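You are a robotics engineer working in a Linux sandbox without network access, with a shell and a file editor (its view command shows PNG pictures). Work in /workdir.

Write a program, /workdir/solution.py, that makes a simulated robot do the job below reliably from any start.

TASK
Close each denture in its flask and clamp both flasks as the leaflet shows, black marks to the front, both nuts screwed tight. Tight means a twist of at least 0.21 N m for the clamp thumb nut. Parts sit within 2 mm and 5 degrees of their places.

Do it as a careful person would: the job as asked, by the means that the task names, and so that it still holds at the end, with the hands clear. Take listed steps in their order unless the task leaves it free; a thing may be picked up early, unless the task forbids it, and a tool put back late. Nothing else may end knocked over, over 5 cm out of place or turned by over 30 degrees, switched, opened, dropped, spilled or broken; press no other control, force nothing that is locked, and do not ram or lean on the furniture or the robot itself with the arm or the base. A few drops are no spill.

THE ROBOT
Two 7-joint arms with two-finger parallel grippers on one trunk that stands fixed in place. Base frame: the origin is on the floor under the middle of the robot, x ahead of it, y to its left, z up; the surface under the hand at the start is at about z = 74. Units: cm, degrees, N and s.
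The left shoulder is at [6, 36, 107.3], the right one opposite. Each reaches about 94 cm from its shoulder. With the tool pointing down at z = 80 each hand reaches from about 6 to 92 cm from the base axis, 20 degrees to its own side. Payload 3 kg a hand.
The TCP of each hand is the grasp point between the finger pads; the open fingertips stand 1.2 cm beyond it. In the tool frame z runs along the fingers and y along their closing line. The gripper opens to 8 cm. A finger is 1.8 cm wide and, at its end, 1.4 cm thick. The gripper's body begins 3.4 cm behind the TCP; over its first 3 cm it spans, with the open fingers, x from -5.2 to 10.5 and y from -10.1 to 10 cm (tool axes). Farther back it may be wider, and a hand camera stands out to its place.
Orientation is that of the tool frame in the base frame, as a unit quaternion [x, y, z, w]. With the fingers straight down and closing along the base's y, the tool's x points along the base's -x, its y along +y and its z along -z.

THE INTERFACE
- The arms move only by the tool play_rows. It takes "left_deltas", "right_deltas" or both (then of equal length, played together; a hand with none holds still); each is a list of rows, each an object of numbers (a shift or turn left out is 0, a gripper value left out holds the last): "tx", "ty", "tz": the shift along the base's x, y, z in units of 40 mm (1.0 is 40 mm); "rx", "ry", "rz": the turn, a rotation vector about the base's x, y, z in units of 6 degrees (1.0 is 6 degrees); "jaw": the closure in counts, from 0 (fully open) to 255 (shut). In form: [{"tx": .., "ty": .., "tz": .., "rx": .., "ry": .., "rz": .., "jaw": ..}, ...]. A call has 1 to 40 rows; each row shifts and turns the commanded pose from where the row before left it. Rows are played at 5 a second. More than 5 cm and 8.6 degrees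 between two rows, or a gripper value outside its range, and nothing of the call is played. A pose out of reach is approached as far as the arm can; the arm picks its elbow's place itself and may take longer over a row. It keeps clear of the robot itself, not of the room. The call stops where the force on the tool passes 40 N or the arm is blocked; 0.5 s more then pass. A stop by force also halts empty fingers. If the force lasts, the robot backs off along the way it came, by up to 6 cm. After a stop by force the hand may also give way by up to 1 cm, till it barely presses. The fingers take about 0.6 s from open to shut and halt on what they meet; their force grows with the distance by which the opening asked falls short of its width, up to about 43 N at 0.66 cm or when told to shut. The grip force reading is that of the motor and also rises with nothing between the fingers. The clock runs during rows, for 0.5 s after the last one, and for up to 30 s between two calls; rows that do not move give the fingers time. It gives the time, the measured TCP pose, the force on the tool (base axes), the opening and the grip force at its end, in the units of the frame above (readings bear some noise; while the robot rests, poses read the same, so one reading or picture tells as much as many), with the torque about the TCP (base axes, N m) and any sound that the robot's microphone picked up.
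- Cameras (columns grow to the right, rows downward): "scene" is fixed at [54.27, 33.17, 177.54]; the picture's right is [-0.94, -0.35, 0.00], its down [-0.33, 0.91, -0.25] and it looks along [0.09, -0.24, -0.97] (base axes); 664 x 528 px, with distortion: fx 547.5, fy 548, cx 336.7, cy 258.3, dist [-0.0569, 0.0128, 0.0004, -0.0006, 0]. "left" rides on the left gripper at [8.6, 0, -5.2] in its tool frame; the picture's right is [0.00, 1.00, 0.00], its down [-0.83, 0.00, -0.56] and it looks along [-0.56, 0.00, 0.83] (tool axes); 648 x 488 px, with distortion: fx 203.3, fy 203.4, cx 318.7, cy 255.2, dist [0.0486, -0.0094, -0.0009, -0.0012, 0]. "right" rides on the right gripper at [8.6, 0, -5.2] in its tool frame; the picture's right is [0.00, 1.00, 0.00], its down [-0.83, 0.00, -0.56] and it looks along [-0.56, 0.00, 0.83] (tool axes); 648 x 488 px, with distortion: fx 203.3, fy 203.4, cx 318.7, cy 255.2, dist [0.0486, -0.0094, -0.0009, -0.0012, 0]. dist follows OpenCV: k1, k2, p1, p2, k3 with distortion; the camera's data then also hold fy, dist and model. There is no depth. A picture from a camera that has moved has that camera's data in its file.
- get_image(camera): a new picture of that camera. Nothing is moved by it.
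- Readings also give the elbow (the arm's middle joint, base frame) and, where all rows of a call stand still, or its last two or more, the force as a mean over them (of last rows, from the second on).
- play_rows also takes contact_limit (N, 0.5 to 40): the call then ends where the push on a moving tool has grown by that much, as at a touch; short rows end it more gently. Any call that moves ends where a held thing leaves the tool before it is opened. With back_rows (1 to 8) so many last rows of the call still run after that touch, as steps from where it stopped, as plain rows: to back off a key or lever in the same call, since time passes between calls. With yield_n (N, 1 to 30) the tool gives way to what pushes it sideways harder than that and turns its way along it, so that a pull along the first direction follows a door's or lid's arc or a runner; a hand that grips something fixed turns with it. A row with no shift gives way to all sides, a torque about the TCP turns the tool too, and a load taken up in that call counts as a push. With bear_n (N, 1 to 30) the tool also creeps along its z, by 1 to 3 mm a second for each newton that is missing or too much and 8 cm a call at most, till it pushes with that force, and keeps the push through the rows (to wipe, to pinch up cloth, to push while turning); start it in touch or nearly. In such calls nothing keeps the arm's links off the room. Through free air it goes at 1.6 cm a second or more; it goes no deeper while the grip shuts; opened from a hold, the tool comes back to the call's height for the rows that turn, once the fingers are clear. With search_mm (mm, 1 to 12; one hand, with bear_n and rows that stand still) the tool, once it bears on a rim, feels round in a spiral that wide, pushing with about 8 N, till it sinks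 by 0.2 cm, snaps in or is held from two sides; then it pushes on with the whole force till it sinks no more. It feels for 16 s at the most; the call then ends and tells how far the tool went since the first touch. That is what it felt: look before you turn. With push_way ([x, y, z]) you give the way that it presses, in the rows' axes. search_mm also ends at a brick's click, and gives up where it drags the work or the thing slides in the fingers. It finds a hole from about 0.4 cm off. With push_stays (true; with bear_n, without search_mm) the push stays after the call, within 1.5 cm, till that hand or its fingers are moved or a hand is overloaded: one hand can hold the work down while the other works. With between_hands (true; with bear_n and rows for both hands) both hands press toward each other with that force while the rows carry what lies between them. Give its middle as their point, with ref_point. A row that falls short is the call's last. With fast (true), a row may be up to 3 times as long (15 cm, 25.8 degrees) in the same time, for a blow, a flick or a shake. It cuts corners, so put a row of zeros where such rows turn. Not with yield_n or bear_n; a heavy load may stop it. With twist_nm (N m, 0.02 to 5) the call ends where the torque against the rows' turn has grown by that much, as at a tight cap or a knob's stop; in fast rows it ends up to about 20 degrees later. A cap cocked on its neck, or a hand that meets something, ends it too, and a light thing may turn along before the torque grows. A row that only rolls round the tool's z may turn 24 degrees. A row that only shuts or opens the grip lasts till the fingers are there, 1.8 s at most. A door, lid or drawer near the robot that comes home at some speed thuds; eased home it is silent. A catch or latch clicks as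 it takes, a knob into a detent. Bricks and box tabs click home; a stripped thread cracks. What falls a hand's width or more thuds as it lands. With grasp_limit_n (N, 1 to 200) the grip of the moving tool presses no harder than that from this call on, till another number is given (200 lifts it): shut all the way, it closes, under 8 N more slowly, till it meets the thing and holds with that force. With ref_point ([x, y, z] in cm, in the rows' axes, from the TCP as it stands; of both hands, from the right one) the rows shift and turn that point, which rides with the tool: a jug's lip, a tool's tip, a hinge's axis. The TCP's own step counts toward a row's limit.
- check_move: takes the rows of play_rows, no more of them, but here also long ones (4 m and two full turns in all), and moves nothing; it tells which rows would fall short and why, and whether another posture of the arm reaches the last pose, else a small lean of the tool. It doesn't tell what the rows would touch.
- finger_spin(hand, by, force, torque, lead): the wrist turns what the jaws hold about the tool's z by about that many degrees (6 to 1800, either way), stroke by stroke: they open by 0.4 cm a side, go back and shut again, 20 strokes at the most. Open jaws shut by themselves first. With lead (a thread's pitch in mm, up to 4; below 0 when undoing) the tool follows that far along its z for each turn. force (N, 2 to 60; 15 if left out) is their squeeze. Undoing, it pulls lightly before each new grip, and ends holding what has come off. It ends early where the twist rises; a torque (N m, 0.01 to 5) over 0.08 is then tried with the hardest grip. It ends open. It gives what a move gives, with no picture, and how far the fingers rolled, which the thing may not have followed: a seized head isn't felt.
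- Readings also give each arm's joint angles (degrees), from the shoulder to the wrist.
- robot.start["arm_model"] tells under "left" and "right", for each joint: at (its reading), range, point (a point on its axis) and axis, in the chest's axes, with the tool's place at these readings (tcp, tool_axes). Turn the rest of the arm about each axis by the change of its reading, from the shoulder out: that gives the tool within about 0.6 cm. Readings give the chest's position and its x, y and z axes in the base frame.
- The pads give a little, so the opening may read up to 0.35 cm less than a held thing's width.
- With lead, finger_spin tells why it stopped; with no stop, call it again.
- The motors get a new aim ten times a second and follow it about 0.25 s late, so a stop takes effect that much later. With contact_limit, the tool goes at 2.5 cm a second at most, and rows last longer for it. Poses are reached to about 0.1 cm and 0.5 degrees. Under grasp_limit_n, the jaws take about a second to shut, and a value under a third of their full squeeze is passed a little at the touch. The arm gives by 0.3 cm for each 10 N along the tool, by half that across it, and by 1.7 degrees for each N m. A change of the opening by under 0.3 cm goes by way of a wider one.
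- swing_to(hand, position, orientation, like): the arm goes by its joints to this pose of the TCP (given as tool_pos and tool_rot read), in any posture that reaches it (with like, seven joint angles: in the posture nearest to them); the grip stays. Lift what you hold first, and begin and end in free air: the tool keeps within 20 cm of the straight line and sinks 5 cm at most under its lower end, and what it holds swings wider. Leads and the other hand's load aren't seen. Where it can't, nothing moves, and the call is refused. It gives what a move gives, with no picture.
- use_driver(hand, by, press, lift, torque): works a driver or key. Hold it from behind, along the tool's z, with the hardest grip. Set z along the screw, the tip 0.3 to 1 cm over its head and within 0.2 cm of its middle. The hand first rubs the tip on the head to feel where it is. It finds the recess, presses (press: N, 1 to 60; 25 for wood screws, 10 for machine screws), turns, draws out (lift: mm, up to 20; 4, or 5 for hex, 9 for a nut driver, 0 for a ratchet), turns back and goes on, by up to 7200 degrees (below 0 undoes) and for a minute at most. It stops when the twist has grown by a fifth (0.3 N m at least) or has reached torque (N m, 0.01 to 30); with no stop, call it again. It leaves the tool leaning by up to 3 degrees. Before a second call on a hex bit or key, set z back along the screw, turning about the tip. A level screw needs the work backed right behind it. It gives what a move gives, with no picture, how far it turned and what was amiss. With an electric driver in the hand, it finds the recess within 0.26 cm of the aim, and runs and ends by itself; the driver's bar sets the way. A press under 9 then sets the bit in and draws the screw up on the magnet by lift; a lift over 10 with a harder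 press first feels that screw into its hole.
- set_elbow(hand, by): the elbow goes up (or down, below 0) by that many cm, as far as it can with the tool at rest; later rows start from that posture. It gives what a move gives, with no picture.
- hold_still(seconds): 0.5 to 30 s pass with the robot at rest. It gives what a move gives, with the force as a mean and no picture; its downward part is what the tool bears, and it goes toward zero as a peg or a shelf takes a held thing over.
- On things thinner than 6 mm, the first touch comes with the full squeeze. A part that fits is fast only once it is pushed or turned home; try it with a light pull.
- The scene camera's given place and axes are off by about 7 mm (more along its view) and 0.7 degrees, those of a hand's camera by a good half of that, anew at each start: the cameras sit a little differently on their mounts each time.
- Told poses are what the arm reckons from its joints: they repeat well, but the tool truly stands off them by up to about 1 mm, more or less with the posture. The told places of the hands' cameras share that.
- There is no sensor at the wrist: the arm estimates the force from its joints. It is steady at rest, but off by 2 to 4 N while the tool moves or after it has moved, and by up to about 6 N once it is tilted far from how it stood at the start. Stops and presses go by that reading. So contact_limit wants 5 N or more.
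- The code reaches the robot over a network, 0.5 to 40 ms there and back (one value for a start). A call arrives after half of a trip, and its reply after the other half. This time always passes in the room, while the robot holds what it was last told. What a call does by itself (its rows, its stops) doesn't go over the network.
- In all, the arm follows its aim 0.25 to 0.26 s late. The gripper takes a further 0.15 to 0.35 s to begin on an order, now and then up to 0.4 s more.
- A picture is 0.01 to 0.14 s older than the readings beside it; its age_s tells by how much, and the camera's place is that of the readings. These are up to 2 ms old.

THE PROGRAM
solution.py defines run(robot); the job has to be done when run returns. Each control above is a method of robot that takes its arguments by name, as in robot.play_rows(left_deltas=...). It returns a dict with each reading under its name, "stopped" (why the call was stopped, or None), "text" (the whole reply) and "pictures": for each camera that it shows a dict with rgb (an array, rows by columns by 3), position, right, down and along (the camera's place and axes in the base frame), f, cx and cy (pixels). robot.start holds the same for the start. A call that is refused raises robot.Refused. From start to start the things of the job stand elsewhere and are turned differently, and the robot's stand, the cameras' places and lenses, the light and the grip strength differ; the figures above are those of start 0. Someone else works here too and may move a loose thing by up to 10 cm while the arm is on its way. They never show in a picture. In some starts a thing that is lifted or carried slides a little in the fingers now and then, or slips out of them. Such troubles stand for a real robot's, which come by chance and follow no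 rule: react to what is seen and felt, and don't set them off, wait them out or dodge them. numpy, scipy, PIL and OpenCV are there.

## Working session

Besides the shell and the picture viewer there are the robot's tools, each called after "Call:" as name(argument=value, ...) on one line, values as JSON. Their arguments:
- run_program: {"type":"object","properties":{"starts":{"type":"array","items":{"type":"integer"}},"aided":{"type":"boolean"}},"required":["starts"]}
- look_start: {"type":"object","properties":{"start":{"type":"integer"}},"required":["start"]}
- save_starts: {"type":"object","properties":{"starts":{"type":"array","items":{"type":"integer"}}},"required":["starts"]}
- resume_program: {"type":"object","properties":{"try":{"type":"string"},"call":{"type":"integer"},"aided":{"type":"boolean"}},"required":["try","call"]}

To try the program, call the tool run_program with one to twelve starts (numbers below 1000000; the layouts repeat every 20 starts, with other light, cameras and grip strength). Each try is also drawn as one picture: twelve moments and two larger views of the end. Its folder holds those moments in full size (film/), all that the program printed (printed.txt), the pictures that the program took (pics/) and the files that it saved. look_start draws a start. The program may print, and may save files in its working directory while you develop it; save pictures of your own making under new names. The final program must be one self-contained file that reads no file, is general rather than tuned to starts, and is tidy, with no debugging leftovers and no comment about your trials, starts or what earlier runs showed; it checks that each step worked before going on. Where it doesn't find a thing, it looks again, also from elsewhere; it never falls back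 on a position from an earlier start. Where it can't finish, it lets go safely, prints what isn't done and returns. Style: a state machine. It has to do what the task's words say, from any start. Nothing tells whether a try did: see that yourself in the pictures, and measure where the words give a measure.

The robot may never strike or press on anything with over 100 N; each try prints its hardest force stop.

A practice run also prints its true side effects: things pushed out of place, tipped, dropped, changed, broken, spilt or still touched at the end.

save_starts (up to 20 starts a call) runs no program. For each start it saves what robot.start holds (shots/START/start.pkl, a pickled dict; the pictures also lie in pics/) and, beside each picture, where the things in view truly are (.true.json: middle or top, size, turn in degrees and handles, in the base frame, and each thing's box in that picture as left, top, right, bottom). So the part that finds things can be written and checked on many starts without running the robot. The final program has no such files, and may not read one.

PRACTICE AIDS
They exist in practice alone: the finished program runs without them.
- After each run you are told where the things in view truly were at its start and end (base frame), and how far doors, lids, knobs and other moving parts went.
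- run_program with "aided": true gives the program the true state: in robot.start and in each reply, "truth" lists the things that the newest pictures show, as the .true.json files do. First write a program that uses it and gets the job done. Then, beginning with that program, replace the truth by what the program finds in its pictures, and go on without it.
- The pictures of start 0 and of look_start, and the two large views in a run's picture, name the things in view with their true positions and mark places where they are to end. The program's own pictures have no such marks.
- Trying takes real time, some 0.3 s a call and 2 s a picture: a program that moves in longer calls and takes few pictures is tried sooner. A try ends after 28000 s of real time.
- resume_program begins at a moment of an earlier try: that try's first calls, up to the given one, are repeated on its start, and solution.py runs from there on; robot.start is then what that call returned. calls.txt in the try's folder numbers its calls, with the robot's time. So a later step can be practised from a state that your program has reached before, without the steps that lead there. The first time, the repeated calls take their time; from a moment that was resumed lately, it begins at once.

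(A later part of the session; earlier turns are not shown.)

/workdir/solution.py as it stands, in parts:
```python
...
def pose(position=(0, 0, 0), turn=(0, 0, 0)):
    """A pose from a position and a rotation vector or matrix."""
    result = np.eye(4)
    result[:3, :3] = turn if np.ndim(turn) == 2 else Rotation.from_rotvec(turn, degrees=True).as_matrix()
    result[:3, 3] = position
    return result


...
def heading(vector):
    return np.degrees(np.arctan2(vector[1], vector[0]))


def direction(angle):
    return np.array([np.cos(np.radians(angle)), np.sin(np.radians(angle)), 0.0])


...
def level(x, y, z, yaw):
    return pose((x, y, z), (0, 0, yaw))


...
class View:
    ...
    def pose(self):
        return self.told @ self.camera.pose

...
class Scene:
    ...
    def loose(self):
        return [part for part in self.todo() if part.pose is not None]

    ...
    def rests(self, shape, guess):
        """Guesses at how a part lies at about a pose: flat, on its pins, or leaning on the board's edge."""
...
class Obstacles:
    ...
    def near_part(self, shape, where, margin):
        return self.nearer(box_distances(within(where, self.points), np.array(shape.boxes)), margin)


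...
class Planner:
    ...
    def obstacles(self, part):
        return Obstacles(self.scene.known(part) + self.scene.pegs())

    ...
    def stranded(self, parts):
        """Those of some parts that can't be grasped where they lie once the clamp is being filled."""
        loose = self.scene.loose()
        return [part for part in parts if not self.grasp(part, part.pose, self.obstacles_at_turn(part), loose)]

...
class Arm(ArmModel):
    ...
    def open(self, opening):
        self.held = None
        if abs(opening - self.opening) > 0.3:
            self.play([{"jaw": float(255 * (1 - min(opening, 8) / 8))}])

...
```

Call:
run_program(starts=[80,81,82,83,84,85,86,87,88,89])

```text
start 80: the program ran to its end; ended at 1349 s after 615 calls; force stops 0; side effects: none; picture: runs/050_start80/film.png
truly, at the start (base frame, cm): brass flask bottom middle [58.7, 28.4, 76.1], turned 161.0 degrees; pink denture middle [73.5, 31.0, 75.6], turned -90.0 degrees; brass flask ring middle [85.4, 32.7, 76.2], turned -175.0 degrees; brass flask cover middle [84.2, 8.5, 75.6], turned -108.0 degrees; silver flask bottom middle [60.5, -10.8, 76.1], turned -93.0 degrees; red denture middle [72.2, -24.7, 75.6], turned -136.0 degrees; silver flask ring middle [56.4, -26.4, 76.2], turned -62.0 degrees; silver flask cover middle [69.8, -10.7, 75.6], turned 100.0 degrees; blue press bar middle [60.1, 5.0, 75.3], turned -37.0 degrees; yellow clamp spring middle [53.2, 19.0, 75.1], turned 129.0 degrees; yellow clamp spring middle [74.3, 25.6, 75.9], turned -111.0 degrees; clamp thumb nut middle [81.9, -13.5, 75.6], turned -172.0 degrees; clamp thumb nut middle [82.0, -18.5, 75.6], turned -90.0 degrees; teal t-shirt middle [68.6, -50.0, 78.5], its own corners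 (two of the hem, then the upper outer ends) [[73.0, -36.4, 74.6], [70.4, -50.0, 74.5], [60.9, -41.4, 74.7], [76.5, -43.0, 74.5]], the middle of its top edge [67.7, -64.0, 75.3], 13% lying open; grey laundry basket middle [81.5, -50.0, 76.5], turned -90.0 degrees; flask clamp base middle [74.0, 3.5, 83.0], turned -90.0 degrees
truly, at the end (base frame, cm): brass flask bottom middle [74.0, 3.5, 77.8], turned -90.0 degrees; brass flask ring middle [73.9, 3.5, 79.9], turned -90.0 degrees; brass flask cover middle [73.9, 3.5, 81.5], turned -90.0 degrees; silver flask bottom middle [73.9, 3.4, 83.0], turned -90.0 degrees; silver flask ring middle [73.9, 3.5, 85.1], turned -90.0 degrees; silver flask cover middle [73.9, 3.4, 86.7], turned -90.0 degrees; blue press bar middle [74.0, 3.4, 87.4], turned -90.0 degrees; yellow clamp spring middle [74.0, -2.7, 89.0], turned 34.0 degrees; yellow clamp spring middle [74.0, 9.7, 89.0], turned -116.0 degrees; clamp thumb nut middle [74.0, 9.7, 90.9], turned 136.0 degrees; clamp thumb nut middle [74.0, -2.7, 90.9], turned -126.0 degrees; teal t-shirt middle [68.6, -50.0, 78.5], its own corners (two of the hem, then the upper outer ends) [[73.0, -36.4, 74.6], [70.4, -50.0, 74.5], [60.9, -41.4, 74.7], [76.5, -43.0, 74.5]], the middle of its top edge [67.7, -64.0, 75.3], 13% lying open; folded teal t-shirt middle [75.2, 55.2, 76.9], turned -89.0 degrees; folded teal t-shirt middle [75.7, 55.7, 74.9], turned -91.0 degrees; grey laundry basket middle [81.5, -50.0, 76.5], turned -90.0 degrees; teal t-shirt middle [93.6, -50.1, 78.5], its own corners (two of the hem, then the upper outer ends) [[96.0, -36.0, 74.6], [95.4, -49.8, 74.5], [84.8, -42.6, 74.7], [100.4, -42.1, 74.5]], the middle of its top edge [94.6, -64.0, 75.3], 13% lying open
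Both flasks are closed and clamped.

start 81: the program ran to its end; ended at 1510 s after 740 calls; force stops 0; side effects: none; picture: runs/050_start81/film.png
truly, at the start (base frame, cm): brass flask bottom middle [70.1, 25.2, 76.1], turned -137.0 degrees; pink denture middle [73.5, 36.0, 75.6], turned -90.0 degrees; brass flask ring middle [57.7, 36.4, 76.2], turned 52.0 degrees; brass flask cover middle [83.8, 34.5, 75.6], turned -141.0 degrees; silver flask bottom middle [71.7, -7.4, 76.1], turned 131.0 degrees; red denture middle [73.5, -19.0, 75.6], turned -90.0 degrees; silver flask ring middle [63.5, -20.0, 76.2], turned -90.0 degrees; silver flask cover middle [88.1, -5.8, 75.3], turned 88.0 degrees; blue press bar middle [59.5, 9.6, 75.3], turned 178.0 degrees; yellow clamp spring middle [90.5, 21.0, 75.1], turned -144.0 degrees; yellow clamp spring middle [55.1, 20.0, 75.1], turned 68.0 degrees; clamp thumb nut middle [82.0, -6.5, 75.6], turned -90.0 degrees; clamp thumb nut middle [82.0, -13.5, 75.6], turned -90.0 degrees; grey parts board middle [71.0, 8.5, 75.0], turned -90.0 degrees; flask clamp base middle [74.0, 8.5, 83.0], turned -90.0 degrees; folded teal t-shirt middle [75.2, 60.2, 76.9], turned -89.0 degrees
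truly, at the end (base frame, cm): brass flask bottom middle [74.0, 8.5, 77.8], turned -90.0 degrees; brass flask ring middle [74.0, 8.5, 79.9], turned -90.0 degrees; brass flask cover middle [74.0, 8.5, 81.5], turned -91.0 degrees; silver flask bottom middle [74.0, 8.5, 83.0], turned -91.0 degrees; silver flask ring middle [74.0, 8.4, 85.1], turned -91.0 degrees; silver flask cover middle [74.0, 8.4, 86.7], turned -91.0 degrees; blue press bar middle [74.0, 8.5, 87.4], turned 90.0 degrees; yellow clamp spring middle [73.9, 2.3, 89.0], turned -171.0 degrees; yellow clamp spring middle [73.9, 14.7, 89.0], turned 55.0 degrees; clamp thumb nut middle [74.0, 14.7, 90.9], turned -137.0 degrees; clamp thumb nut middle [74.0, 2.3, 90.9], turned 159.0 degrees; teal t-shirt middle [68.6, -45.0, 78.5], its own corners (two of the hem, then the upper outer ends) [[73.0, -31.4, 74.6], [70.4, -45.0, 74.5], [60.9, -36.4, 74.7], [76.5, -38.0, 74.5]], the middle of its top edge [67.7, -59.0, 75.3], 13% lying open; folded teal t-shirt middle [75.2, 60.2, 76.9], turned -89.0 degrees; grey laundry basket middle [81.5, -45.0, 76.5], turned -90.0 degrees; folded teal t-shirt middle [75.7, 60.7, 74.9], turned -91.0 degrees; teal t-shirt middle [93.6, -45.1, 78.5], its own corners (two of the hem, then the upper outer ends) [[96.0, -31.0, 74.6], [95.4, -44.8, 74.5], [84.8, -37.6, 74.7], [100.4, -37.1, 74.5]], the middle of its top edge [94.6, -59.0, 75.3], 13% lying open
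Setback: the brass flask bottom isn't where it was
Both flasks are closed and clamped.

start 82: the program ran to its end; ended at 1610 s after 785 calls; force stops 0; side effects: none; picture: runs/050_start82/film.png
truly, at the start (base frame, cm): brass flask bottom middle [59.9, 15.4, 76.1], turned 70.0 degrees; pink denture middle [73.5, 26.0, 75.6], turned -90.0 degrees; brass flask ring middle [58.8, 25.7, 76.2], turned 12.0 degrees; brass flask cover middle [86.7, 21.7, 75.5], turned 166.0 degrees; silver flask bottom middle [56.4, -14.8, 76.1], turned -110.0 degrees; red denture middle [74.0, -29.8, 75.6], turned 158.0 degrees; silver flask ring middle [57.7, -30.8, 76.2], turned 82.0 degrees; silver flask cover middle [67.1, -18.7, 75.6], turned 108.0 degrees; blue press bar middle [59.3, 0.2, 75.3], turned 146.0 degrees; yellow clamp spring middle [78.8, -12.5, 75.9], turned -109.0 degrees; yellow clamp spring middle [85.0, -1.3, 75.9], turned -157.0 degrees; clamp thumb nut middle [82.0, -16.5, 75.6], turned -90.0 degrees; clamp thumb nut middle [82.8, -24.8, 75.6], turned 126.0 degrees; folded teal t-shirt middle [75.2, 50.2, 76.9], turned -89.0 degrees; grey parts board middle [71.0, -1.5, 75.0], turned -90.0 degrees; folded teal t-shirt middle [75.7, 50.7, 74.9], turned -91.0 degrees
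truly, at the end (base frame, cm): brass flask bottom middle [73.8, -1.9, 77.8], turned -90.0 degrees; brass flask ring middle [73.8, -1.9, 79.9], turned -90.0 degrees; brass flask cover middle [73.7, -1.9, 81.5], turned -90.0 degrees; silver flask bottom middle [73.7, -2.0, 83.0], turned -90.0 degrees; silver flask ring middle [73.7, -2.0, 85.1], turned -90.0 degrees; silver flask cover middle [73.7, -1.9, 86.7], turned -90.0 degrees; blue press bar middle [73.8, -1.9, 87.4], turned 90.0 degrees; yellow clamp spring middle [73.8, -8.1, 89.0], turned -118.0 degrees; yellow clamp spring middle [73.9, 4.4, 89.0], turned -68.0 degrees; clamp thumb nut middle [73.8, 4.4, 90.9], turned -58.0 degrees; clamp thumb nut middle [73.8, -8.0, 90.9], turned 91.0 degrees; teal t-shirt middle [68.6, -55.0, 78.5], its own corners (two of the hem, then the upper outer ends) [[73.0, -41.4, 74.6], [70.4, -55.0, 74.5], [60.9, -46.4, 74.7], [76.5, -48.0, 74.5]], the middle of its top edge [67.7, -69.0, 75.3], 13% lying open; folded teal t-shirt middle [75.2, 50.2, 76.9], turned -89.0 degrees; folded teal t-shirt middle [75.7, 50.7, 74.9], turned -91.0 degrees; grey laundry basket middle [81.5, -55.0, 76.5], turned -90.0 degrees; teal t-shirt middle [93.6, -55.1, 78.5], its own corners (two of the hem, then the upper outer ends) [[96.0, -41.0, 74.6], [95.4, -54.8, 74.5], [84.8, -47.6, 74.7], [100.4, -47.1, 74.5]], the middle of its top edge [94.6, -69.0, 75.3], 13% lying open
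Setback: the brass flask cover isn't in the fingers as it should be
Both flasks are closed and clamped.

start 83: the program ran to its end; ended at 1760 s after 782 calls; force stops 0; side effects: none; picture: runs/050_start83/film.png
truly, at the start (base frame, cm): brass flask bottom middle [62.9, -6.9, 76.1], turned 91.0 degrees; pink denture middle [73.3, 33.1, 75.6], turned -145.0 degrees; brass flask ring middle [62.9, 8.4, 76.2], turned -11.0 degrees; brass flask cover middle [68.3, 19.5, 75.6], turned -4.0 degrees; silver flask bottom middle [59.9, -24.5, 76.1], turned -37.0 degrees; red denture middle [73.5, -24.0, 75.6], turned -90.0 degrees; silver flask ring middle [85.1, -25.5, 76.2], turned -167.0 degrees; silver flask cover middle [73.6, -10.9, 75.6], turned -157.0 degrees; blue press bar middle [85.5, 12.9, 75.3], turned 65.0 degrees; yellow clamp spring middle [83.3, -3.3, 75.9], turned -136.0 degrees; yellow clamp spring middle [53.9, 15.2, 75.1], turned -136.0 degrees; clamp thumb nut middle [83.5, -11.5, 75.6], turned -33.0 degrees; clamp thumb nut middle [82.0, -18.5, 75.6], turned -90.0 degrees; flask clamp base middle [74.0, 3.5, 83.0], turned -90.0 degrees; grey parts board middle [71.0, 3.5, 75.0], turned -90.0 degrees; folded teal t-shirt middle [75.1, 55.3, 76.9], turned -89.0 degrees
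truly, at the end (base frame, cm): brass flask bottom middle [73.9, 3.8, 77.8], turned -90.0 degrees; brass flask ring middle [73.9, 3.9, 79.9], turned -90.0 degrees; brass flask cover middle [73.9, 3.9, 81.5], turned -90.0 degrees; silver flask bottom middle [74.0, 3.9, 83.0], turned -90.0 degrees; silver flask ring middle [74.0, 3.9, 85.1], turned -90.0 degrees; silver flask cover middle [73.9, 3.9, 86.7], turned -90.0 degrees; blue press bar middle [73.9, 3.8, 87.4], turned -90.0 degrees; yellow clamp spring middle [73.9, 10.1, 89.0], turned -70.0 degrees; yellow clamp spring middle [73.9, -2.3, 89.0], turned -76.0 degrees; clamp thumb nut middle [73.9, -2.4, 90.9], turned -42.0 degrees; clamp thumb nut middle [74.0, 10.0, 90.9], turned -143.0 degrees; teal t-shirt middle [68.6, -50.0, 78.5], its own corners (two of the hem, then the upper outer ends) [[73.0, -36.4, 74.6], [70.5, -50.0, 74.5], [60.9, -41.4, 74.7], [76.5, -43.0, 74.5]], the middle of its top edge [67.7, -63.9, 75.3], 13% lying open; folded teal t-shirt middle [75.1, 55.3, 76.9], turned -89.0 degrees; folded teal t-shirt middle [75.7, 55.7, 74.9], turned -91.0 degrees; grey laundry basket middle [81.5, -50.0, 76.5], turned -90.0 degrees; teal t-shirt middle [93.6, -50.0, 78.5], its own corners (two of the hem, then the upper outer ends) [[96.0, -35.9, 74.6], [95.4, -49.8, 74.5], [84.8, -42.6, 74.7], [100.4, -42.0, 74.5]], the middle of its top edge [94.6, -64.0, 75.3], 13% lying open
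Setback: the pink denture isn't in the fingers as it should be
Both flasks are closed and clamped.

start 84: the program ran to its end; ended at 1338 s after 613 calls; force stops 0; side effects: none; picture: runs/050_start84/film.png
truly, at the start (base frame, cm): brass flask bottom middle [55.3, 32.5, 76.0], turned -98.0 degrees; pink denture middle [73.5, 36.0, 75.6], turned -90.0 degrees; brass flask ring middle [70.6, 27.1, 76.2], turned 22.0 degrees; brass flask cover middle [86.1, 12.8, 75.6], turned -174.0 degrees; silver flask bottom middle [56.8, -7.9, 76.1], turned 17.0 degrees; red denture middle [74.7, -21.0, 75.6], turned -40.0 degrees; silver flask ring middle [65.2, -19.4, 76.2], turned 54.0 degrees; silver flask cover middle [73.5, -8.0, 75.6], turned -90.0 degrees; blue press bar middle [58.5, 6.2, 75.3], turned 28.0 degrees; yellow clamp spring middle [56.3, 18.4, 75.9], turned 119.0 degrees; yellow clamp spring middle [62.5, 19.4, 75.9], turned -84.0 degrees; clamp thumb nut middle [82.9, -3.6, 75.6], turned 120.0 degrees; clamp thumb nut middle [84.0, -18.2, 75.6], turned 167.0 degrees; flask clamp base middle [74.0, 8.5, 83.0], turned -90.0 degrees; grey parts board middle [71.0, 8.5, 75.0], turned -90.0 degrees; teal t-shirt middle [68.6, -45.0, 78.5], its own corners (two of the hem, then the upper outer ends) [[73.0, -31.4, 74.6], [70.4, -45.0, 74.5], [60.9, -36.4, 74.7], [76.5, -38.0, 74.5]], the middle of its top edge [67.7, -59.0, 75.3], 13% lying open
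truly, at the end (base frame, cm): brass flask bottom middle [73.9, 8.8, 77.8], turned -90.0 degrees; brass flask ring middle [74.0, 8.8, 79.9], turned -90.0 degrees; brass flask cover middle [73.9, 8.8, 81.5], turned -90.0 degrees; silver flask bottom middle [73.9, 8.8, 83.0], turned -90.0 degrees; silver flask ring middle [74.0, 8.8, 85.1], turned -90.0 degrees; silver flask cover middle [74.0, 8.8, 86.7], turned -90.0 degrees; blue press bar middle [73.9, 8.7, 87.4], turned 91.0 degrees; yellow clamp spring middle [74.0, 2.6, 89.0], turned 128.0 degrees; yellow clamp spring middle [74.0, 14.9, 89.0], turned -82.0 degrees; clamp thumb nut middle [73.9, 15.0, 90.9], turned 106.0 degrees; clamp thumb nut middle [74.0, 2.6, 90.9], turned 123.0 degrees; teal t-shirt middle [68.6, -45.0, 78.5], its own corners (two of the hem, then the upper outer ends) [[73.0, -31.4, 74.6], [70.4, -45.0, 74.5], [60.9, -36.4, 74.7], [76.5, -38.0, 74.5]], the middle of its top edge [67.7, -59.0, 75.3], 13% lying open; folded teal t-shirt middle [75.2, 60.2, 76.9], turned -89.0 degrees; grey laundry basket middle [81.5, -45.0, 76.5], turned -90.0 degrees; folded teal t-shirt middle [75.7, 60.7, 74.9], turned -91.0 degrees; teal t-shirt middle [93.6, -45.1, 78.5], its own corners (two of the hem, then the upper outer ends) [[96.0, -31.0, 74.6], [95.4, -44.8, 74.5], [84.8, -37.6, 74.7], [100.4, -37.1, 74.5]], the middle of its top edge [94.6, -59.0, 75.3], 13% lying open
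Both flasks are closed and clamped.

start 85: the program ran to its end; ended at 1326 s after 625 calls; force stops 0; side effects: none; picture: runs/050_start85/film.png
truly, at the start (base frame, cm): brass flask bottom middle [55.0, 22.3, 75.9], turned -87.0 degrees; pink denture middle [73.5, 36.0, 75.6], turned -90.0 degrees; brass flask ring middle [68.8, 27.1, 76.2], turned -175.0 degrees; brass flask cover middle [83.0, 34.4, 75.6], turned 121.0 degrees; silver flask bottom middle [83.1, -23.5, 76.1], turned -11.0 degrees; red denture middle [73.5, -19.0, 75.6], turned -90.0 degrees; silver flask ring middle [64.5, -22.0, 76.2], turned -32.0 degrees; silver flask cover middle [71.2, -8.2, 75.6], turned 72.0 degrees; blue press bar middle [57.6, -4.4, 75.3], turned 131.0 degrees; yellow clamp spring middle [52.6, 7.9, 75.1], turned 139.0 degrees; yellow clamp spring middle [89.3, 19.6, 75.1], turned 63.0 degrees; clamp thumb nut middle [82.1, 0.1, 75.6], turned 176.0 degrees; clamp thumb nut middle [82.0, -13.5, 75.6], turned -90.0 degrees; flask clamp base middle [74.0, 8.5, 83.0], turned -90.0 degrees; grey parts board middle [71.0, 8.5, 75.0], turned -90.0 degrees; teal t-shirt middle [68.6, -45.0, 78.5], its own corners (two of the hem, then the upper outer ends) [[73.0, -31.4, 74.6], [70.5, -45.0, 74.5], [60.9, -36.4, 74.7], [76.5, -38.0, 74.5]], the middle of its top edge [67.7, -58.9, 75.3], 13% lying open
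truly, at the end (base frame, cm): brass flask bottom middle [74.0, 8.5, 77.8], turned -90.0 degrees; brass flask ring middle [73.9, 8.5, 79.9], turned -90.0 degrees; brass flask cover middle [73.9, 8.5, 81.5], turned -91.0 degrees; silver flask bottom middle [74.0, 8.5, 83.0], turned -91.0 degrees; silver flask ring middle [74.0, 8.5, 85.1], turned -91.0 degrees; silver flask cover middle [74.0, 8.4, 86.7], turned -90.0 degrees; blue press bar middle [73.9, 8.4, 87.4], turned 90.0 degrees; yellow clamp spring middle [74.0, 14.8, 89.0], turned 127.0 degrees; yellow clamp spring middle [73.9, 2.3, 89.0], turned 32.0 degrees; clamp thumb nut middle [74.0, 14.7, 90.8], turned 104.0 degrees; clamp thumb nut middle [73.9, 2.3, 90.9], turned 108.0 degrees; teal t-shirt middle [68.6, -45.0, 78.5], its own corners (two of the hem, then the upper outer ends) [[73.0, -31.4, 74.6], [70.5, -45.0, 74.5], [60.9, -36.4, 74.7], [76.5, -38.0, 74.5]], the middle of its top edge [67.7, -58.9, 75.3], 13% lying open; folded teal t-shirt middle [75.1, 60.3, 76.9], turned -89.0 degrees; grey laundry basket middle [81.5, -45.0, 76.5], turned -90.0 degrees; folded teal t-shirt middle [75.7, 60.7, 74.9], turned -91.0 degrees; teal t-shirt middle [93.6, -45.0, 78.5], its own corners (two of the hem, then the upper outer ends) [[96.0, -30.9, 74.6], [95.4, -44.8, 74.5], [84.8, -37.6, 74.7], [100.4, -37.0, 74.5]], the middle of its top edge [94.6, -59.0, 75.3], 13% lying open
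Both flasks are closed and clamped.

start 86: the program ran to its end; ended at 1312 s after 599 calls; force stops 0; side effects: none; picture: runs/050_start86/film.png
truly, at the start (base frame, cm): brass flask bottom middle [57.0, 18.7, 76.1], turned -45.0 degrees; pink denture middle [73.5, 31.0, 75.6], turned -90.0 degrees; brass flask ring middle [63.5, 32.0, 76.2], turned -90.0 degrees; brass flask cover middle [68.9, 18.2, 75.6], turned 0.0 degrees; silver flask bottom middle [54.7, -25.5, 75.9], turned 81.0 degrees; red denture middle [73.5, -24.0, 75.6], turned -90.0 degrees; silver flask ring middle [64.6, 2.1, 76.2], turned -89.0 degrees; silver flask cover middle [61.6, -12.0, 75.6], turned 55.0 degrees; blue press bar middle [57.3, 3.7, 75.3], turned -95.0 degrees; yellow clamp spring middle [53.0, 28.2, 75.1], turned 105.0 degrees; yellow clamp spring middle [79.6, 31.3, 75.9], turned 96.0 degrees; clamp thumb nut middle [83.8, -4.8, 75.6], turned 20.0 degrees; clamp thumb nut middle [82.0, -18.5, 75.6], turned -90.0 degrees; folded teal t-shirt middle [75.1, 55.3, 76.9], turned -89.0 degrees; folded teal t-shirt middle [75.7, 55.7, 74.9], turned -91.0 degrees; flask clamp base middle [74.0, 3.5, 83.0], turned -90.0 degrees
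truly, at the end (base frame, cm): brass flask bottom middle [74.0, 3.5, 77.8], turned -90.0 degrees; brass flask ring middle [73.9, 3.5, 79.9], turned -90.0 degrees; brass flask cover middle [73.9, 3.5, 81.5], turned -90.0 degrees; silver flask bottom middle [73.9, 3.6, 83.0], turned -90.0 degrees; silver flask ring middle [73.9, 3.5, 85.1], turned -90.0 degrees; silver flask cover middle [74.0, 3.6, 86.7], turned -90.0 degrees; blue press bar middle [74.0, 3.5, 87.4], turned -90.0 degrees; yellow clamp spring middle [74.0, -2.6, 89.0], turned 51.0 degrees; yellow clamp spring middle [74.0, 9.8, 89.0], turned 79.0 degrees; clamp thumb nut middle [74.0, 9.7, 90.9], turned 4.0 degrees; clamp thumb nut middle [74.0, -2.7, 90.9], turned -129.0 degrees; teal t-shirt middle [68.6, -50.0, 78.5], its own corners (two of the hem, then the upper outer ends) [[73.0, -36.4, 74.6], [70.5, -50.0, 74.5], [60.9, -41.4, 74.7], [76.5, -43.0, 74.5]], the middle of its top edge [67.7, -63.9, 75.3], 13% lying open; folded teal t-shirt middle [75.1, 55.3, 76.9], turned -89.0 degrees; folded teal t-shirt middle [75.7, 55.7, 74.9], turned -91.0 degrees; grey laundry basket middle [81.5, -50.0, 76.5], turned -90.0 degrees; teal t-shirt middle [93.6, -50.0, 78.5], its own corners (two of the hem, then the upper outer ends) [[96.0, -35.9, 74.6], [95.4, -49.8, 74.5], [84.8, -42.6, 74.7], [100.4, -42.0, 74.5]], the middle of its top edge [94.6, -64.0, 75.3], 13% lying open
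Both flasks are closed and clamped.

start 87: the program ran to its end; ended at 1497 s after 706 calls; force stops 0; side effects: none; picture: runs/050_start87/film.png
truly, at the start (base frame, cm): brass flask bottom middle [58.7, 16.8, 76.1], turned -161.0 degrees; pink denture middle [73.5, 31.0, 75.6], turned -90.0 degrees; brass flask ring middle [59.1, 32.6, 76.2], turned 6.0 degrees; brass flask cover middle [71.2, 19.2, 75.6], turned 125.0 degrees; silver flask bottom middle [71.6, -10.6, 76.1], turned 171.0 degrees; red denture middle [73.5, -24.0, 75.6], turned -90.0 degrees; silver flask ring middle [66.4, -27.3, 76.2], turned -88.0 degrees; silver flask cover middle [86.1, 7.8, 75.6], turned -54.0 degrees; blue press bar middle [62.0, 3.5, 75.3], turned -90.0 degrees; yellow clamp spring middle [55.0, 5.4, 75.1], turned -40.0 degrees; yellow clamp spring middle [85.0, 31.5, 75.9], turned -172.0 degrees; clamp thumb nut middle [82.0, -11.5, 75.6], turned -90.0 degrees; clamp thumb nut middle [82.0, -18.5, 75.6], turned -90.0 degrees; teal t-shirt middle [68.6, -50.0, 78.5], its own corners (two of the hem, then the upper outer ends) [[73.0, -36.4, 74.6], [70.4, -50.0, 74.5], [60.9, -41.4, 74.7], [76.5, -43.0, 74.5]], the middle of its top edge [67.7, -64.0, 75.3], 13% lying open; flask clamp base middle [74.0, 3.5, 83.0], turned -90.0 degrees; grey parts board middle [71.0, 3.5, 75.0], turned -90.0 degrees
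truly, at the end (base frame, cm): brass flask bottom middle [73.8, 3.5, 77.8], turned -90.0 degrees; brass flask ring middle [73.8, 3.5, 79.9], turned -90.0 degrees; brass flask cover middle [73.8, 3.5, 81.5], turned -91.0 degrees; silver flask bottom middle [73.9, 3.5, 83.0], turned -91.0 degrees; silver flask ring middle [73.9, 3.6, 85.1], turned -91.0 degrees; silver flask cover middle [73.8, 3.5, 86.7], turned -91.0 degrees; blue press bar middle [73.9, 3.4, 87.4], turned -91.0 degrees; yellow clamp spring middle [73.8, 9.7, 89.0], turned -28.0 degrees; yellow clamp spring middle [73.8, -2.6, 89.0], turned 174.0 degrees; clamp thumb nut middle [73.9, 9.7, 90.9], turned -140.0 degrees; clamp thumb nut middle [73.9, -2.7, 90.9], turned -128.0 degrees; teal t-shirt middle [68.6, -50.0, 78.5], its own corners (two of the hem, then the upper outer ends) [[73.0, -36.4, 74.6], [70.4, -50.0, 74.5], [60.9, -41.4, 74.7], [76.5, -43.0, 74.5]], the middle of its top edge [67.7, -64.0, 75.3], 13% lying open; folded teal t-shirt middle [75.2, 55.2, 76.9], turned -89.0 degrees; folded teal t-shirt middle [75.7, 55.7, 74.9], turned -91.0 degrees; grey laundry basket middle [81.5, -50.0, 76.5], turned -90.0 degrees; teal t-shirt middle [93.6, -50.1, 78.5], its own corners (two of the hem, then the upper outer ends) [[96.0, -36.0, 74.6], [95.4, -49.8, 74.5], [84.8, -42.6, 74.7], [100.4, -42.1, 74.5]], the middle of its top edge [94.6, -64.0, 75.3], 13% lying open
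Both flasks are closed and clamped.

start 88: the program ran to its end; ended at 430 s after 224 calls; force stops 0; side effects: none; picture: runs/050_start88/film.png
truly, at the start (base frame, cm): brass flask bottom middle [60.1, 14.2, 76.1], turned 2.0 degrees; pink denture middle [73.5, 26.0, 75.6], turned -90.0 degrees; brass flask ring middle [63.5, 27.0, 76.2], turned -90.0 degrees; brass flask cover middle [87.3, 3.0, 75.4], turned -89.0 degrees; silver flask bottom middle [57.5, -18.0, 76.1], turned -118.0 degrees; red denture middle [73.5, -29.0, 75.6], turned -90.0 degrees; silver flask ring middle [57.0, -33.1, 76.2], turned -163.0 degrees; silver flask cover middle [73.5, -18.0, 75.6], turned -90.0 degrees; blue press bar middle [57.8, -2.1, 75.3], turned 118.0 degrees; yellow clamp spring middle [77.2, 19.2, 75.9], turned 50.0 degrees; yellow clamp spring middle [76.8, 13.9, 75.9], turned 142.0 degrees; clamp thumb nut middle [83.2, -7.7, 75.6], turned -96.0 degrees; clamp thumb nut middle [82.8, -25.1, 75.6], turned -86.0 degrees; teal t-shirt middle [68.6, -55.0, 78.5], its own corners (two of the hem, then the upper outer ends) [[73.0, -41.4, 74.6], [70.5, -55.0, 74.5], [60.9, -46.4, 74.7], [76.5, -48.0, 74.5]], the middle of its top edge [67.7, -68.9, 75.3], 13% lying open; flask clamp base middle [74.0, -1.5, 83.0], turned -90.0 degrees; grey parts board middle [71.0, -1.5, 75.0], turned -90.0 degrees
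truly, at the end (base frame, cm): brass flask bottom middle [60.1, 14.2, 76.1], turned 2.0 degrees; pink denture middle [73.5, 26.0, 75.6], turned -90.0 degrees; brass flask ring middle [63.5, 27.0, 76.2], turned -90.0 degrees; brass flask cover middle [93.2, -1.9, 74.8], turned -92.0 degrees; silver flask bottom middle [57.5, -18.0, 76.1], turned -118.0 degrees; red denture middle [73.5, -29.0, 75.6], turned -90.0 degrees; silver flask ring middle [57.0, -33.1, 76.2], turned -163.0 degrees; silver flask cover middle [64.5, -25.0, 75.6], turned -150.0 degrees; blue press bar middle [57.8, -2.1, 75.3], turned 118.0 degrees; yellow clamp spring middle [77.2, 19.2, 75.9], turned 50.0 degrees; yellow clamp spring middle [76.8, 13.9, 75.9], turned 141.0 degrees; clamp thumb nut middle [83.2, -7.7, 75.6], turned -96.0 degrees; clamp thumb nut middle [82.8, -25.1, 75.6], turned -86.0 degrees; teal t-shirt middle [68.6, -55.0, 78.5], its own corners (two of the hem, then the upper outer ends) [[73.0, -41.4, 74.6], [70.5, -55.0, 74.5], [60.9, -46.4, 74.7], [76.5, -48.0, 74.5]], the middle of its top edge [67.7, -68.9, 75.3], 13% lying open; folded teal t-shirt middle [75.1, 50.3, 76.9], turned -89.0 degrees; folded teal t-shirt middle [75.7, 50.7, 74.9], turned -91.0 degrees
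Setback: the brass flask cover isn't where it was
No way to get at the brass flask cover
No way to get at the brass flask cover
No way to get at the brass flask cover
Not done: not in the clamp are brass flask bottom, pink denture, brass flask ring, brass flask cover, silver flask bottom, red denture, silver flask ring, silver flask cover, blue press bar, yellow spring, yellow spring, black nut, black nut
Not done: the nuts aren't both tight.

start 89: the program ran to its end; ended at 1789 s after 878 calls; force stops 0; side effects: none; picture: runs/050_start89/film.png
truly, at the start (base frame, cm): brass flask bottom middle [75.2, 20.1, 76.1], turned -80.0 degrees; pink denture middle [73.5, 31.0, 75.6], turned -90.0 degrees; brass flask ring middle [89.5, 31.1, 75.9], turned -8.0 degrees; brass flask cover middle [57.3, 31.8, 75.6], turned -91.0 degrees; silver flask bottom middle [64.8, -13.1, 76.1], turned 72.0 degrees; red denture middle [73.5, -24.0, 75.6], turned -90.0 degrees; silver flask ring middle [55.2, -19.6, 76.1], turned 103.0 degrees; silver flask cover middle [73.5, -13.0, 75.6], turned -90.0 degrees; blue press bar middle [59.0, 11.4, 75.3], turned 14.0 degrees; yellow clamp spring middle [81.4, -2.2, 75.9], turned -65.0 degrees; yellow clamp spring middle [82.8, 5.7, 75.9], turned -8.0 degrees; clamp thumb nut middle [82.0, -11.5, 75.6], turned -90.0 degrees; clamp thumb nut middle [82.0, -18.5, 75.6], turned -90.0 degrees; teal t-shirt middle [68.6, -50.0, 78.5], its own corners (two of the hem, then the upper outer ends) [[73.0, -36.4, 74.6], [70.4, -50.0, 74.5], [60.9, -41.4, 74.7], [76.5, -43.0, 74.5]], the middle of its top edge [67.7, -64.0, 75.3], 13% lying open; folded teal t-shirt middle [75.2, 55.2, 76.9], turned -89.0 degrees
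truly, at the end (base frame, cm): brass flask bottom middle [73.8, 3.6, 77.8], turned -90.0 degrees; brass flask ring middle [73.7, 3.6, 79.9], turned -90.0 degrees; brass flask cover middle [73.7, 3.6, 81.5], turned -91.0 degrees; silver flask bottom middle [73.8, 3.6, 83.0], turned -90.0 degrees; silver flask ring middle [73.8, 3.6, 85.1], turned -90.0 degrees; silver flask cover middle [73.8, 3.6, 86.7], turned -90.0 degrees; blue press bar middle [73.8, 3.6, 87.4], turned -91.0 degrees; yellow clamp spring middle [73.8, -2.6, 89.0], turned -139.0 degrees; yellow clamp spring middle [73.8, 9.7, 89.0], turned -82.0 degrees; clamp thumb nut middle [73.8, 9.8, 90.9], turned 178.0 degrees; clamp thumb nut middle [73.8, -2.6, 90.9], turned -129.0 degrees; teal t-shirt middle [68.6, -50.0, 78.5], its own corners (two of the hem, then the upper outer ends) [[73.0, -36.4, 74.6], [70.4, -50.0, 74.5], [60.9, -41.4, 74.7], [76.5, -43.0, 74.5]], the middle of its top edge [67.7, -64.0, 75.3], 13% lying open; folded teal t-shirt middle [75.2, 55.2, 76.9], turned -89.0 degrees; folded teal t-shirt middle [75.7, 55.7, 74.9], turned -91.0 degrees; grey laundry basket middle [81.5, -50.0, 76.5], turned -90.0 degrees; teal t-shirt middle [93.6, -50.1, 78.5], its own corners (two of the hem, then the upper outer ends) [[96.0, -36.0, 74.6], [95.4, -49.8, 74.5], [84.8, -42.6, 74.7], [100.4, -42.1, 74.5]], the middle of its top edge [94.6, -64.0, 75.3], 13% lying open
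Setback: the brass flask ring isn't in the fingers as it should be
Setback: the yellow spring isn't in the fingers as it should be
Both flasks are closed and clamped.
```

View /workdir/runs/050_start88/film.png

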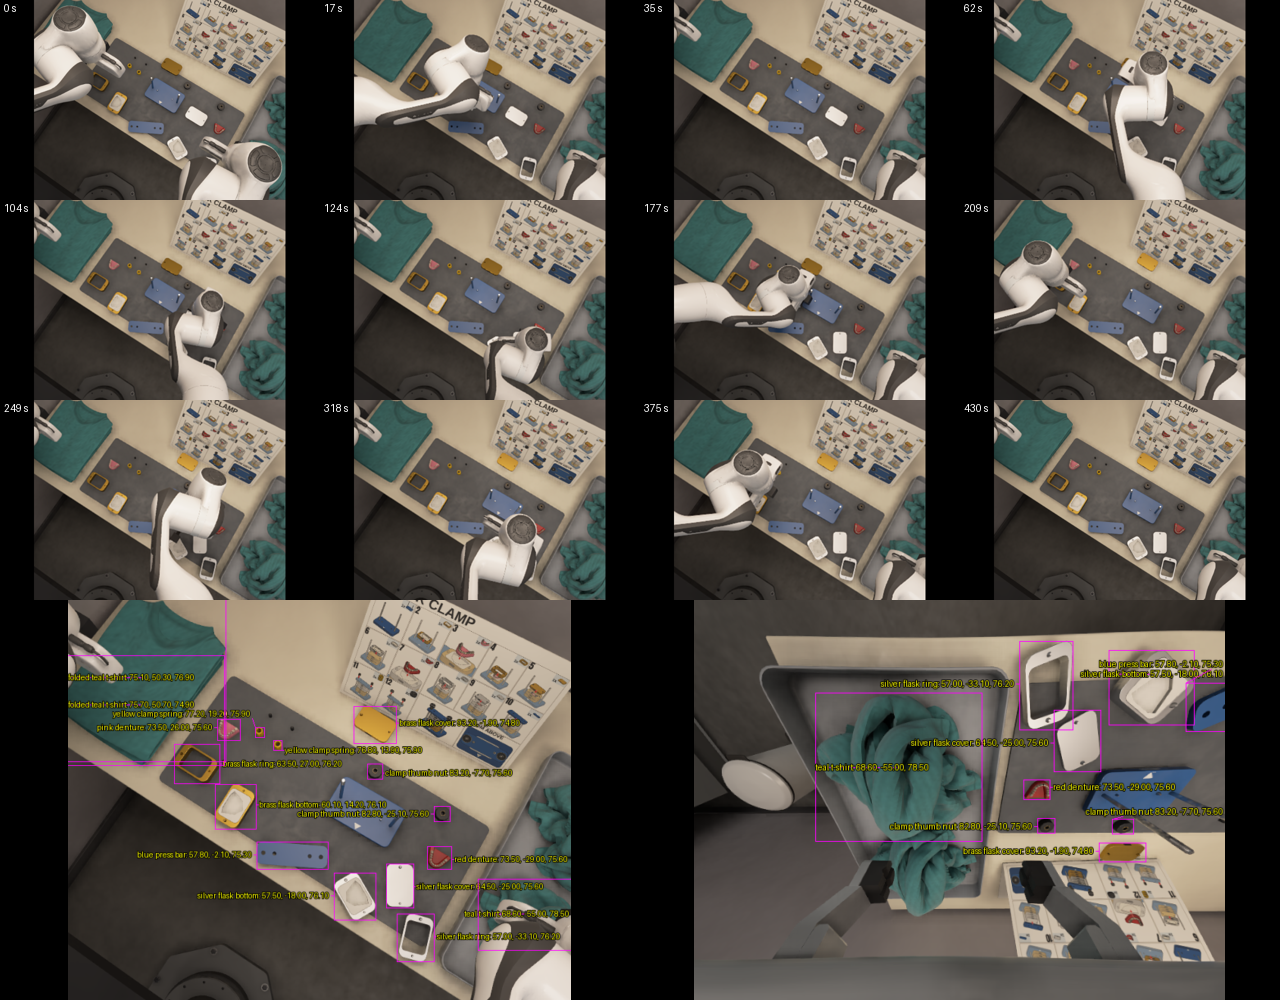

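```bash
cd /workdir && grep -H "isn't where it was$" runs/*/printed.txt | sed 's/runs\/[0-9]*_//; s/\/printed.txt:/ /' | sort -u | cut -c1-90; grep -H MOVED runs/0*/log.txt | grep -v '\], \[' | grep -v "if len" | sed 's/runs\/[0-9]*_//; s/\/log.txt: *[0-9]*//' | sort -u | cut -c1-110 | head -40; sed -n 74,96p runs/050_start88/calls.txt | cut -c1-150
```

```text
start0 Setback: the brass flask cover isn't where it was
start10 Setback: the clamp base isn't where it was
start13 Setback: the black nut isn't where it was
start14 Setback: the brass flask bottom isn't where it was
start14 Setback: the red denture isn't where it was
start17 Setback: the yellow spring isn't where it was
start2 Setback: the clamp base isn't where it was
start2 Setback: the pink denture isn't where it was
start20 Setback: the pink denture isn't where it was
start3 Setback: the clamp base isn't where it was
start4 Setback: the clamp base isn't where it was
start4 Setback: the pink denture isn't where it was
start51 Setback: the yellow spring isn't where it was
start55 Setback: the black nut isn't where it was
start63 Setback: the silver flask cover isn't where it was
start66 Setback: the silver flask ring isn't where it was
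start74 Setback: the silver flask cover isn't where it was
start81 Setback: the brass flask bottom isn't where it was
start88 Setback: the brass flask cover isn't where it was
start13 MOVED brass flask bottom [[73.9, 8.5, 77.8]] -> [73.9, 11.4, 77.8]
start13 MOVED brass flask cover [[73.9, 8.4, 81.5]] -> [73.9, 11.3, 81.5]
start13 MOVED brass flask ring [[73.9, 8.4, 79.9]] -> [73.9, 11.3, 79.9]
start13 MOVED pink denture [[73.9, 8.4, 78.8]] -> [74.0, 11.3, 78.8]
start14 MOVED blue press bar [[67.3, 8.3, 77.2]] -> [67.3, 8.2, 78.2]
start14 MOVED brass flask bottom [[77.3, 27.2, 76.1]] -> [69.8, 21.7, 76.1]
start14 MOVED red denture [[73.5, -19.0, 75.6]] -> [78.1, -12.9, 75.6]
start16 MOVED brass flask cover [[73.5, 20.0, 75.6]] -> [73.0, 17.0, 75.6]
start19 MOVED brass flask ring [[80.8, 31.8, 76.2]] -> [73.6, 30.5, 76.2]
start2 MOVED pink denture [[73.5, 26.0, 75.6]] -> [74.2, 20.5, 75.6]
start4 MOVED pink denture [[73.5, 36.0, 75.6]] -> [64.2, 36.1, 75.6]
start42 MOVED silver flask cover [[67.1, -18.7, 75.6]] -> [73.0, -20.5, 75.6]
start49 MOVED brass flask bottom [[75.2, 20.1, 76.1]] -> [68.9, 23.0, 76.1]
start74 MOVED silver flask cover [[86.9, 14.2, 75.5]] -> [91.8, 19.1, 74.8]
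start75 MOVED brass flask cover [[73.5, 20.0, 75.6]] -> [71.4, 25.4, 75.6]
start8 MOVED brass flask cover [[87.3, 3.0, 75.4]] -> [82.9, 3.9, 75.6]
74 164.9 s play_rows
75 165.6 s play_rows
76 169.1 s play_rows
77 176.7 s play_rows
78 177.8 s play_rows
79 179.3 s play_rows
80 180.4 s play_rows
81 180.4 s get_image
82 187.8 s check_move
83 191.5 s play_rows
84 192.7 s play_rows
85 194.7 s play_rows
86 195.9 s play_rows
87 195.9 s get_image
88 197.1 s play_rows
89 198.2 s play_rows
90 204.4 s play_rows
91 205.9 s play_rows
92 207.0 s play_rows
93 207.1 s get_image
94 209.0 s play_rows
95 210.1 s play_rows
96 210.2 s get_image
```

```bash
cd /workdir && cp solution.py tmp/solution_050.py
cat > tmp/mv2.py <<'E'
from tmp.mv import *
rng=np.random.default_rng(1); C=[]; total=0
for s in range(20,40):
    sc,pl=mk(s); S=None
    for k,p in enumerate(sc.parts[:8]):
        ob=pl.obstacles(p)
        for rep in range(6):
            total+=1
            for t in range(30):
                g=level(*(p.pose[:3,3]+rng.uniform(3,9.5)*direction(rng.uniform(0,360))),heading(p.pose[:3,0])+rng.uniform(-40,40))
                w=sc.rests(p.shape,g)[-1][0]
                if ob.near_part(p.shape,w,.4) or abs(w[1,3]-sc.board.pose[1,3])>33: continue
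                if w[0,3]>86.5:
                    S=pl.stranded(sc.loose()) if S is None else S; C.append((s,k,p in S,w))
                break
print(total,len(C),flush=True); pickle.dump(C,open('tmp/mv.pkl','wb'))
E
(nice ./py tmp/mv2.py > tmp/mv0.txt 2>&1 && timeout 2000 nice ./py tmp/mv.py 'range(len(C))' >> tmp/mv0.txt 2>&1 &) ; sleep 1
```

```text
(no output)
```

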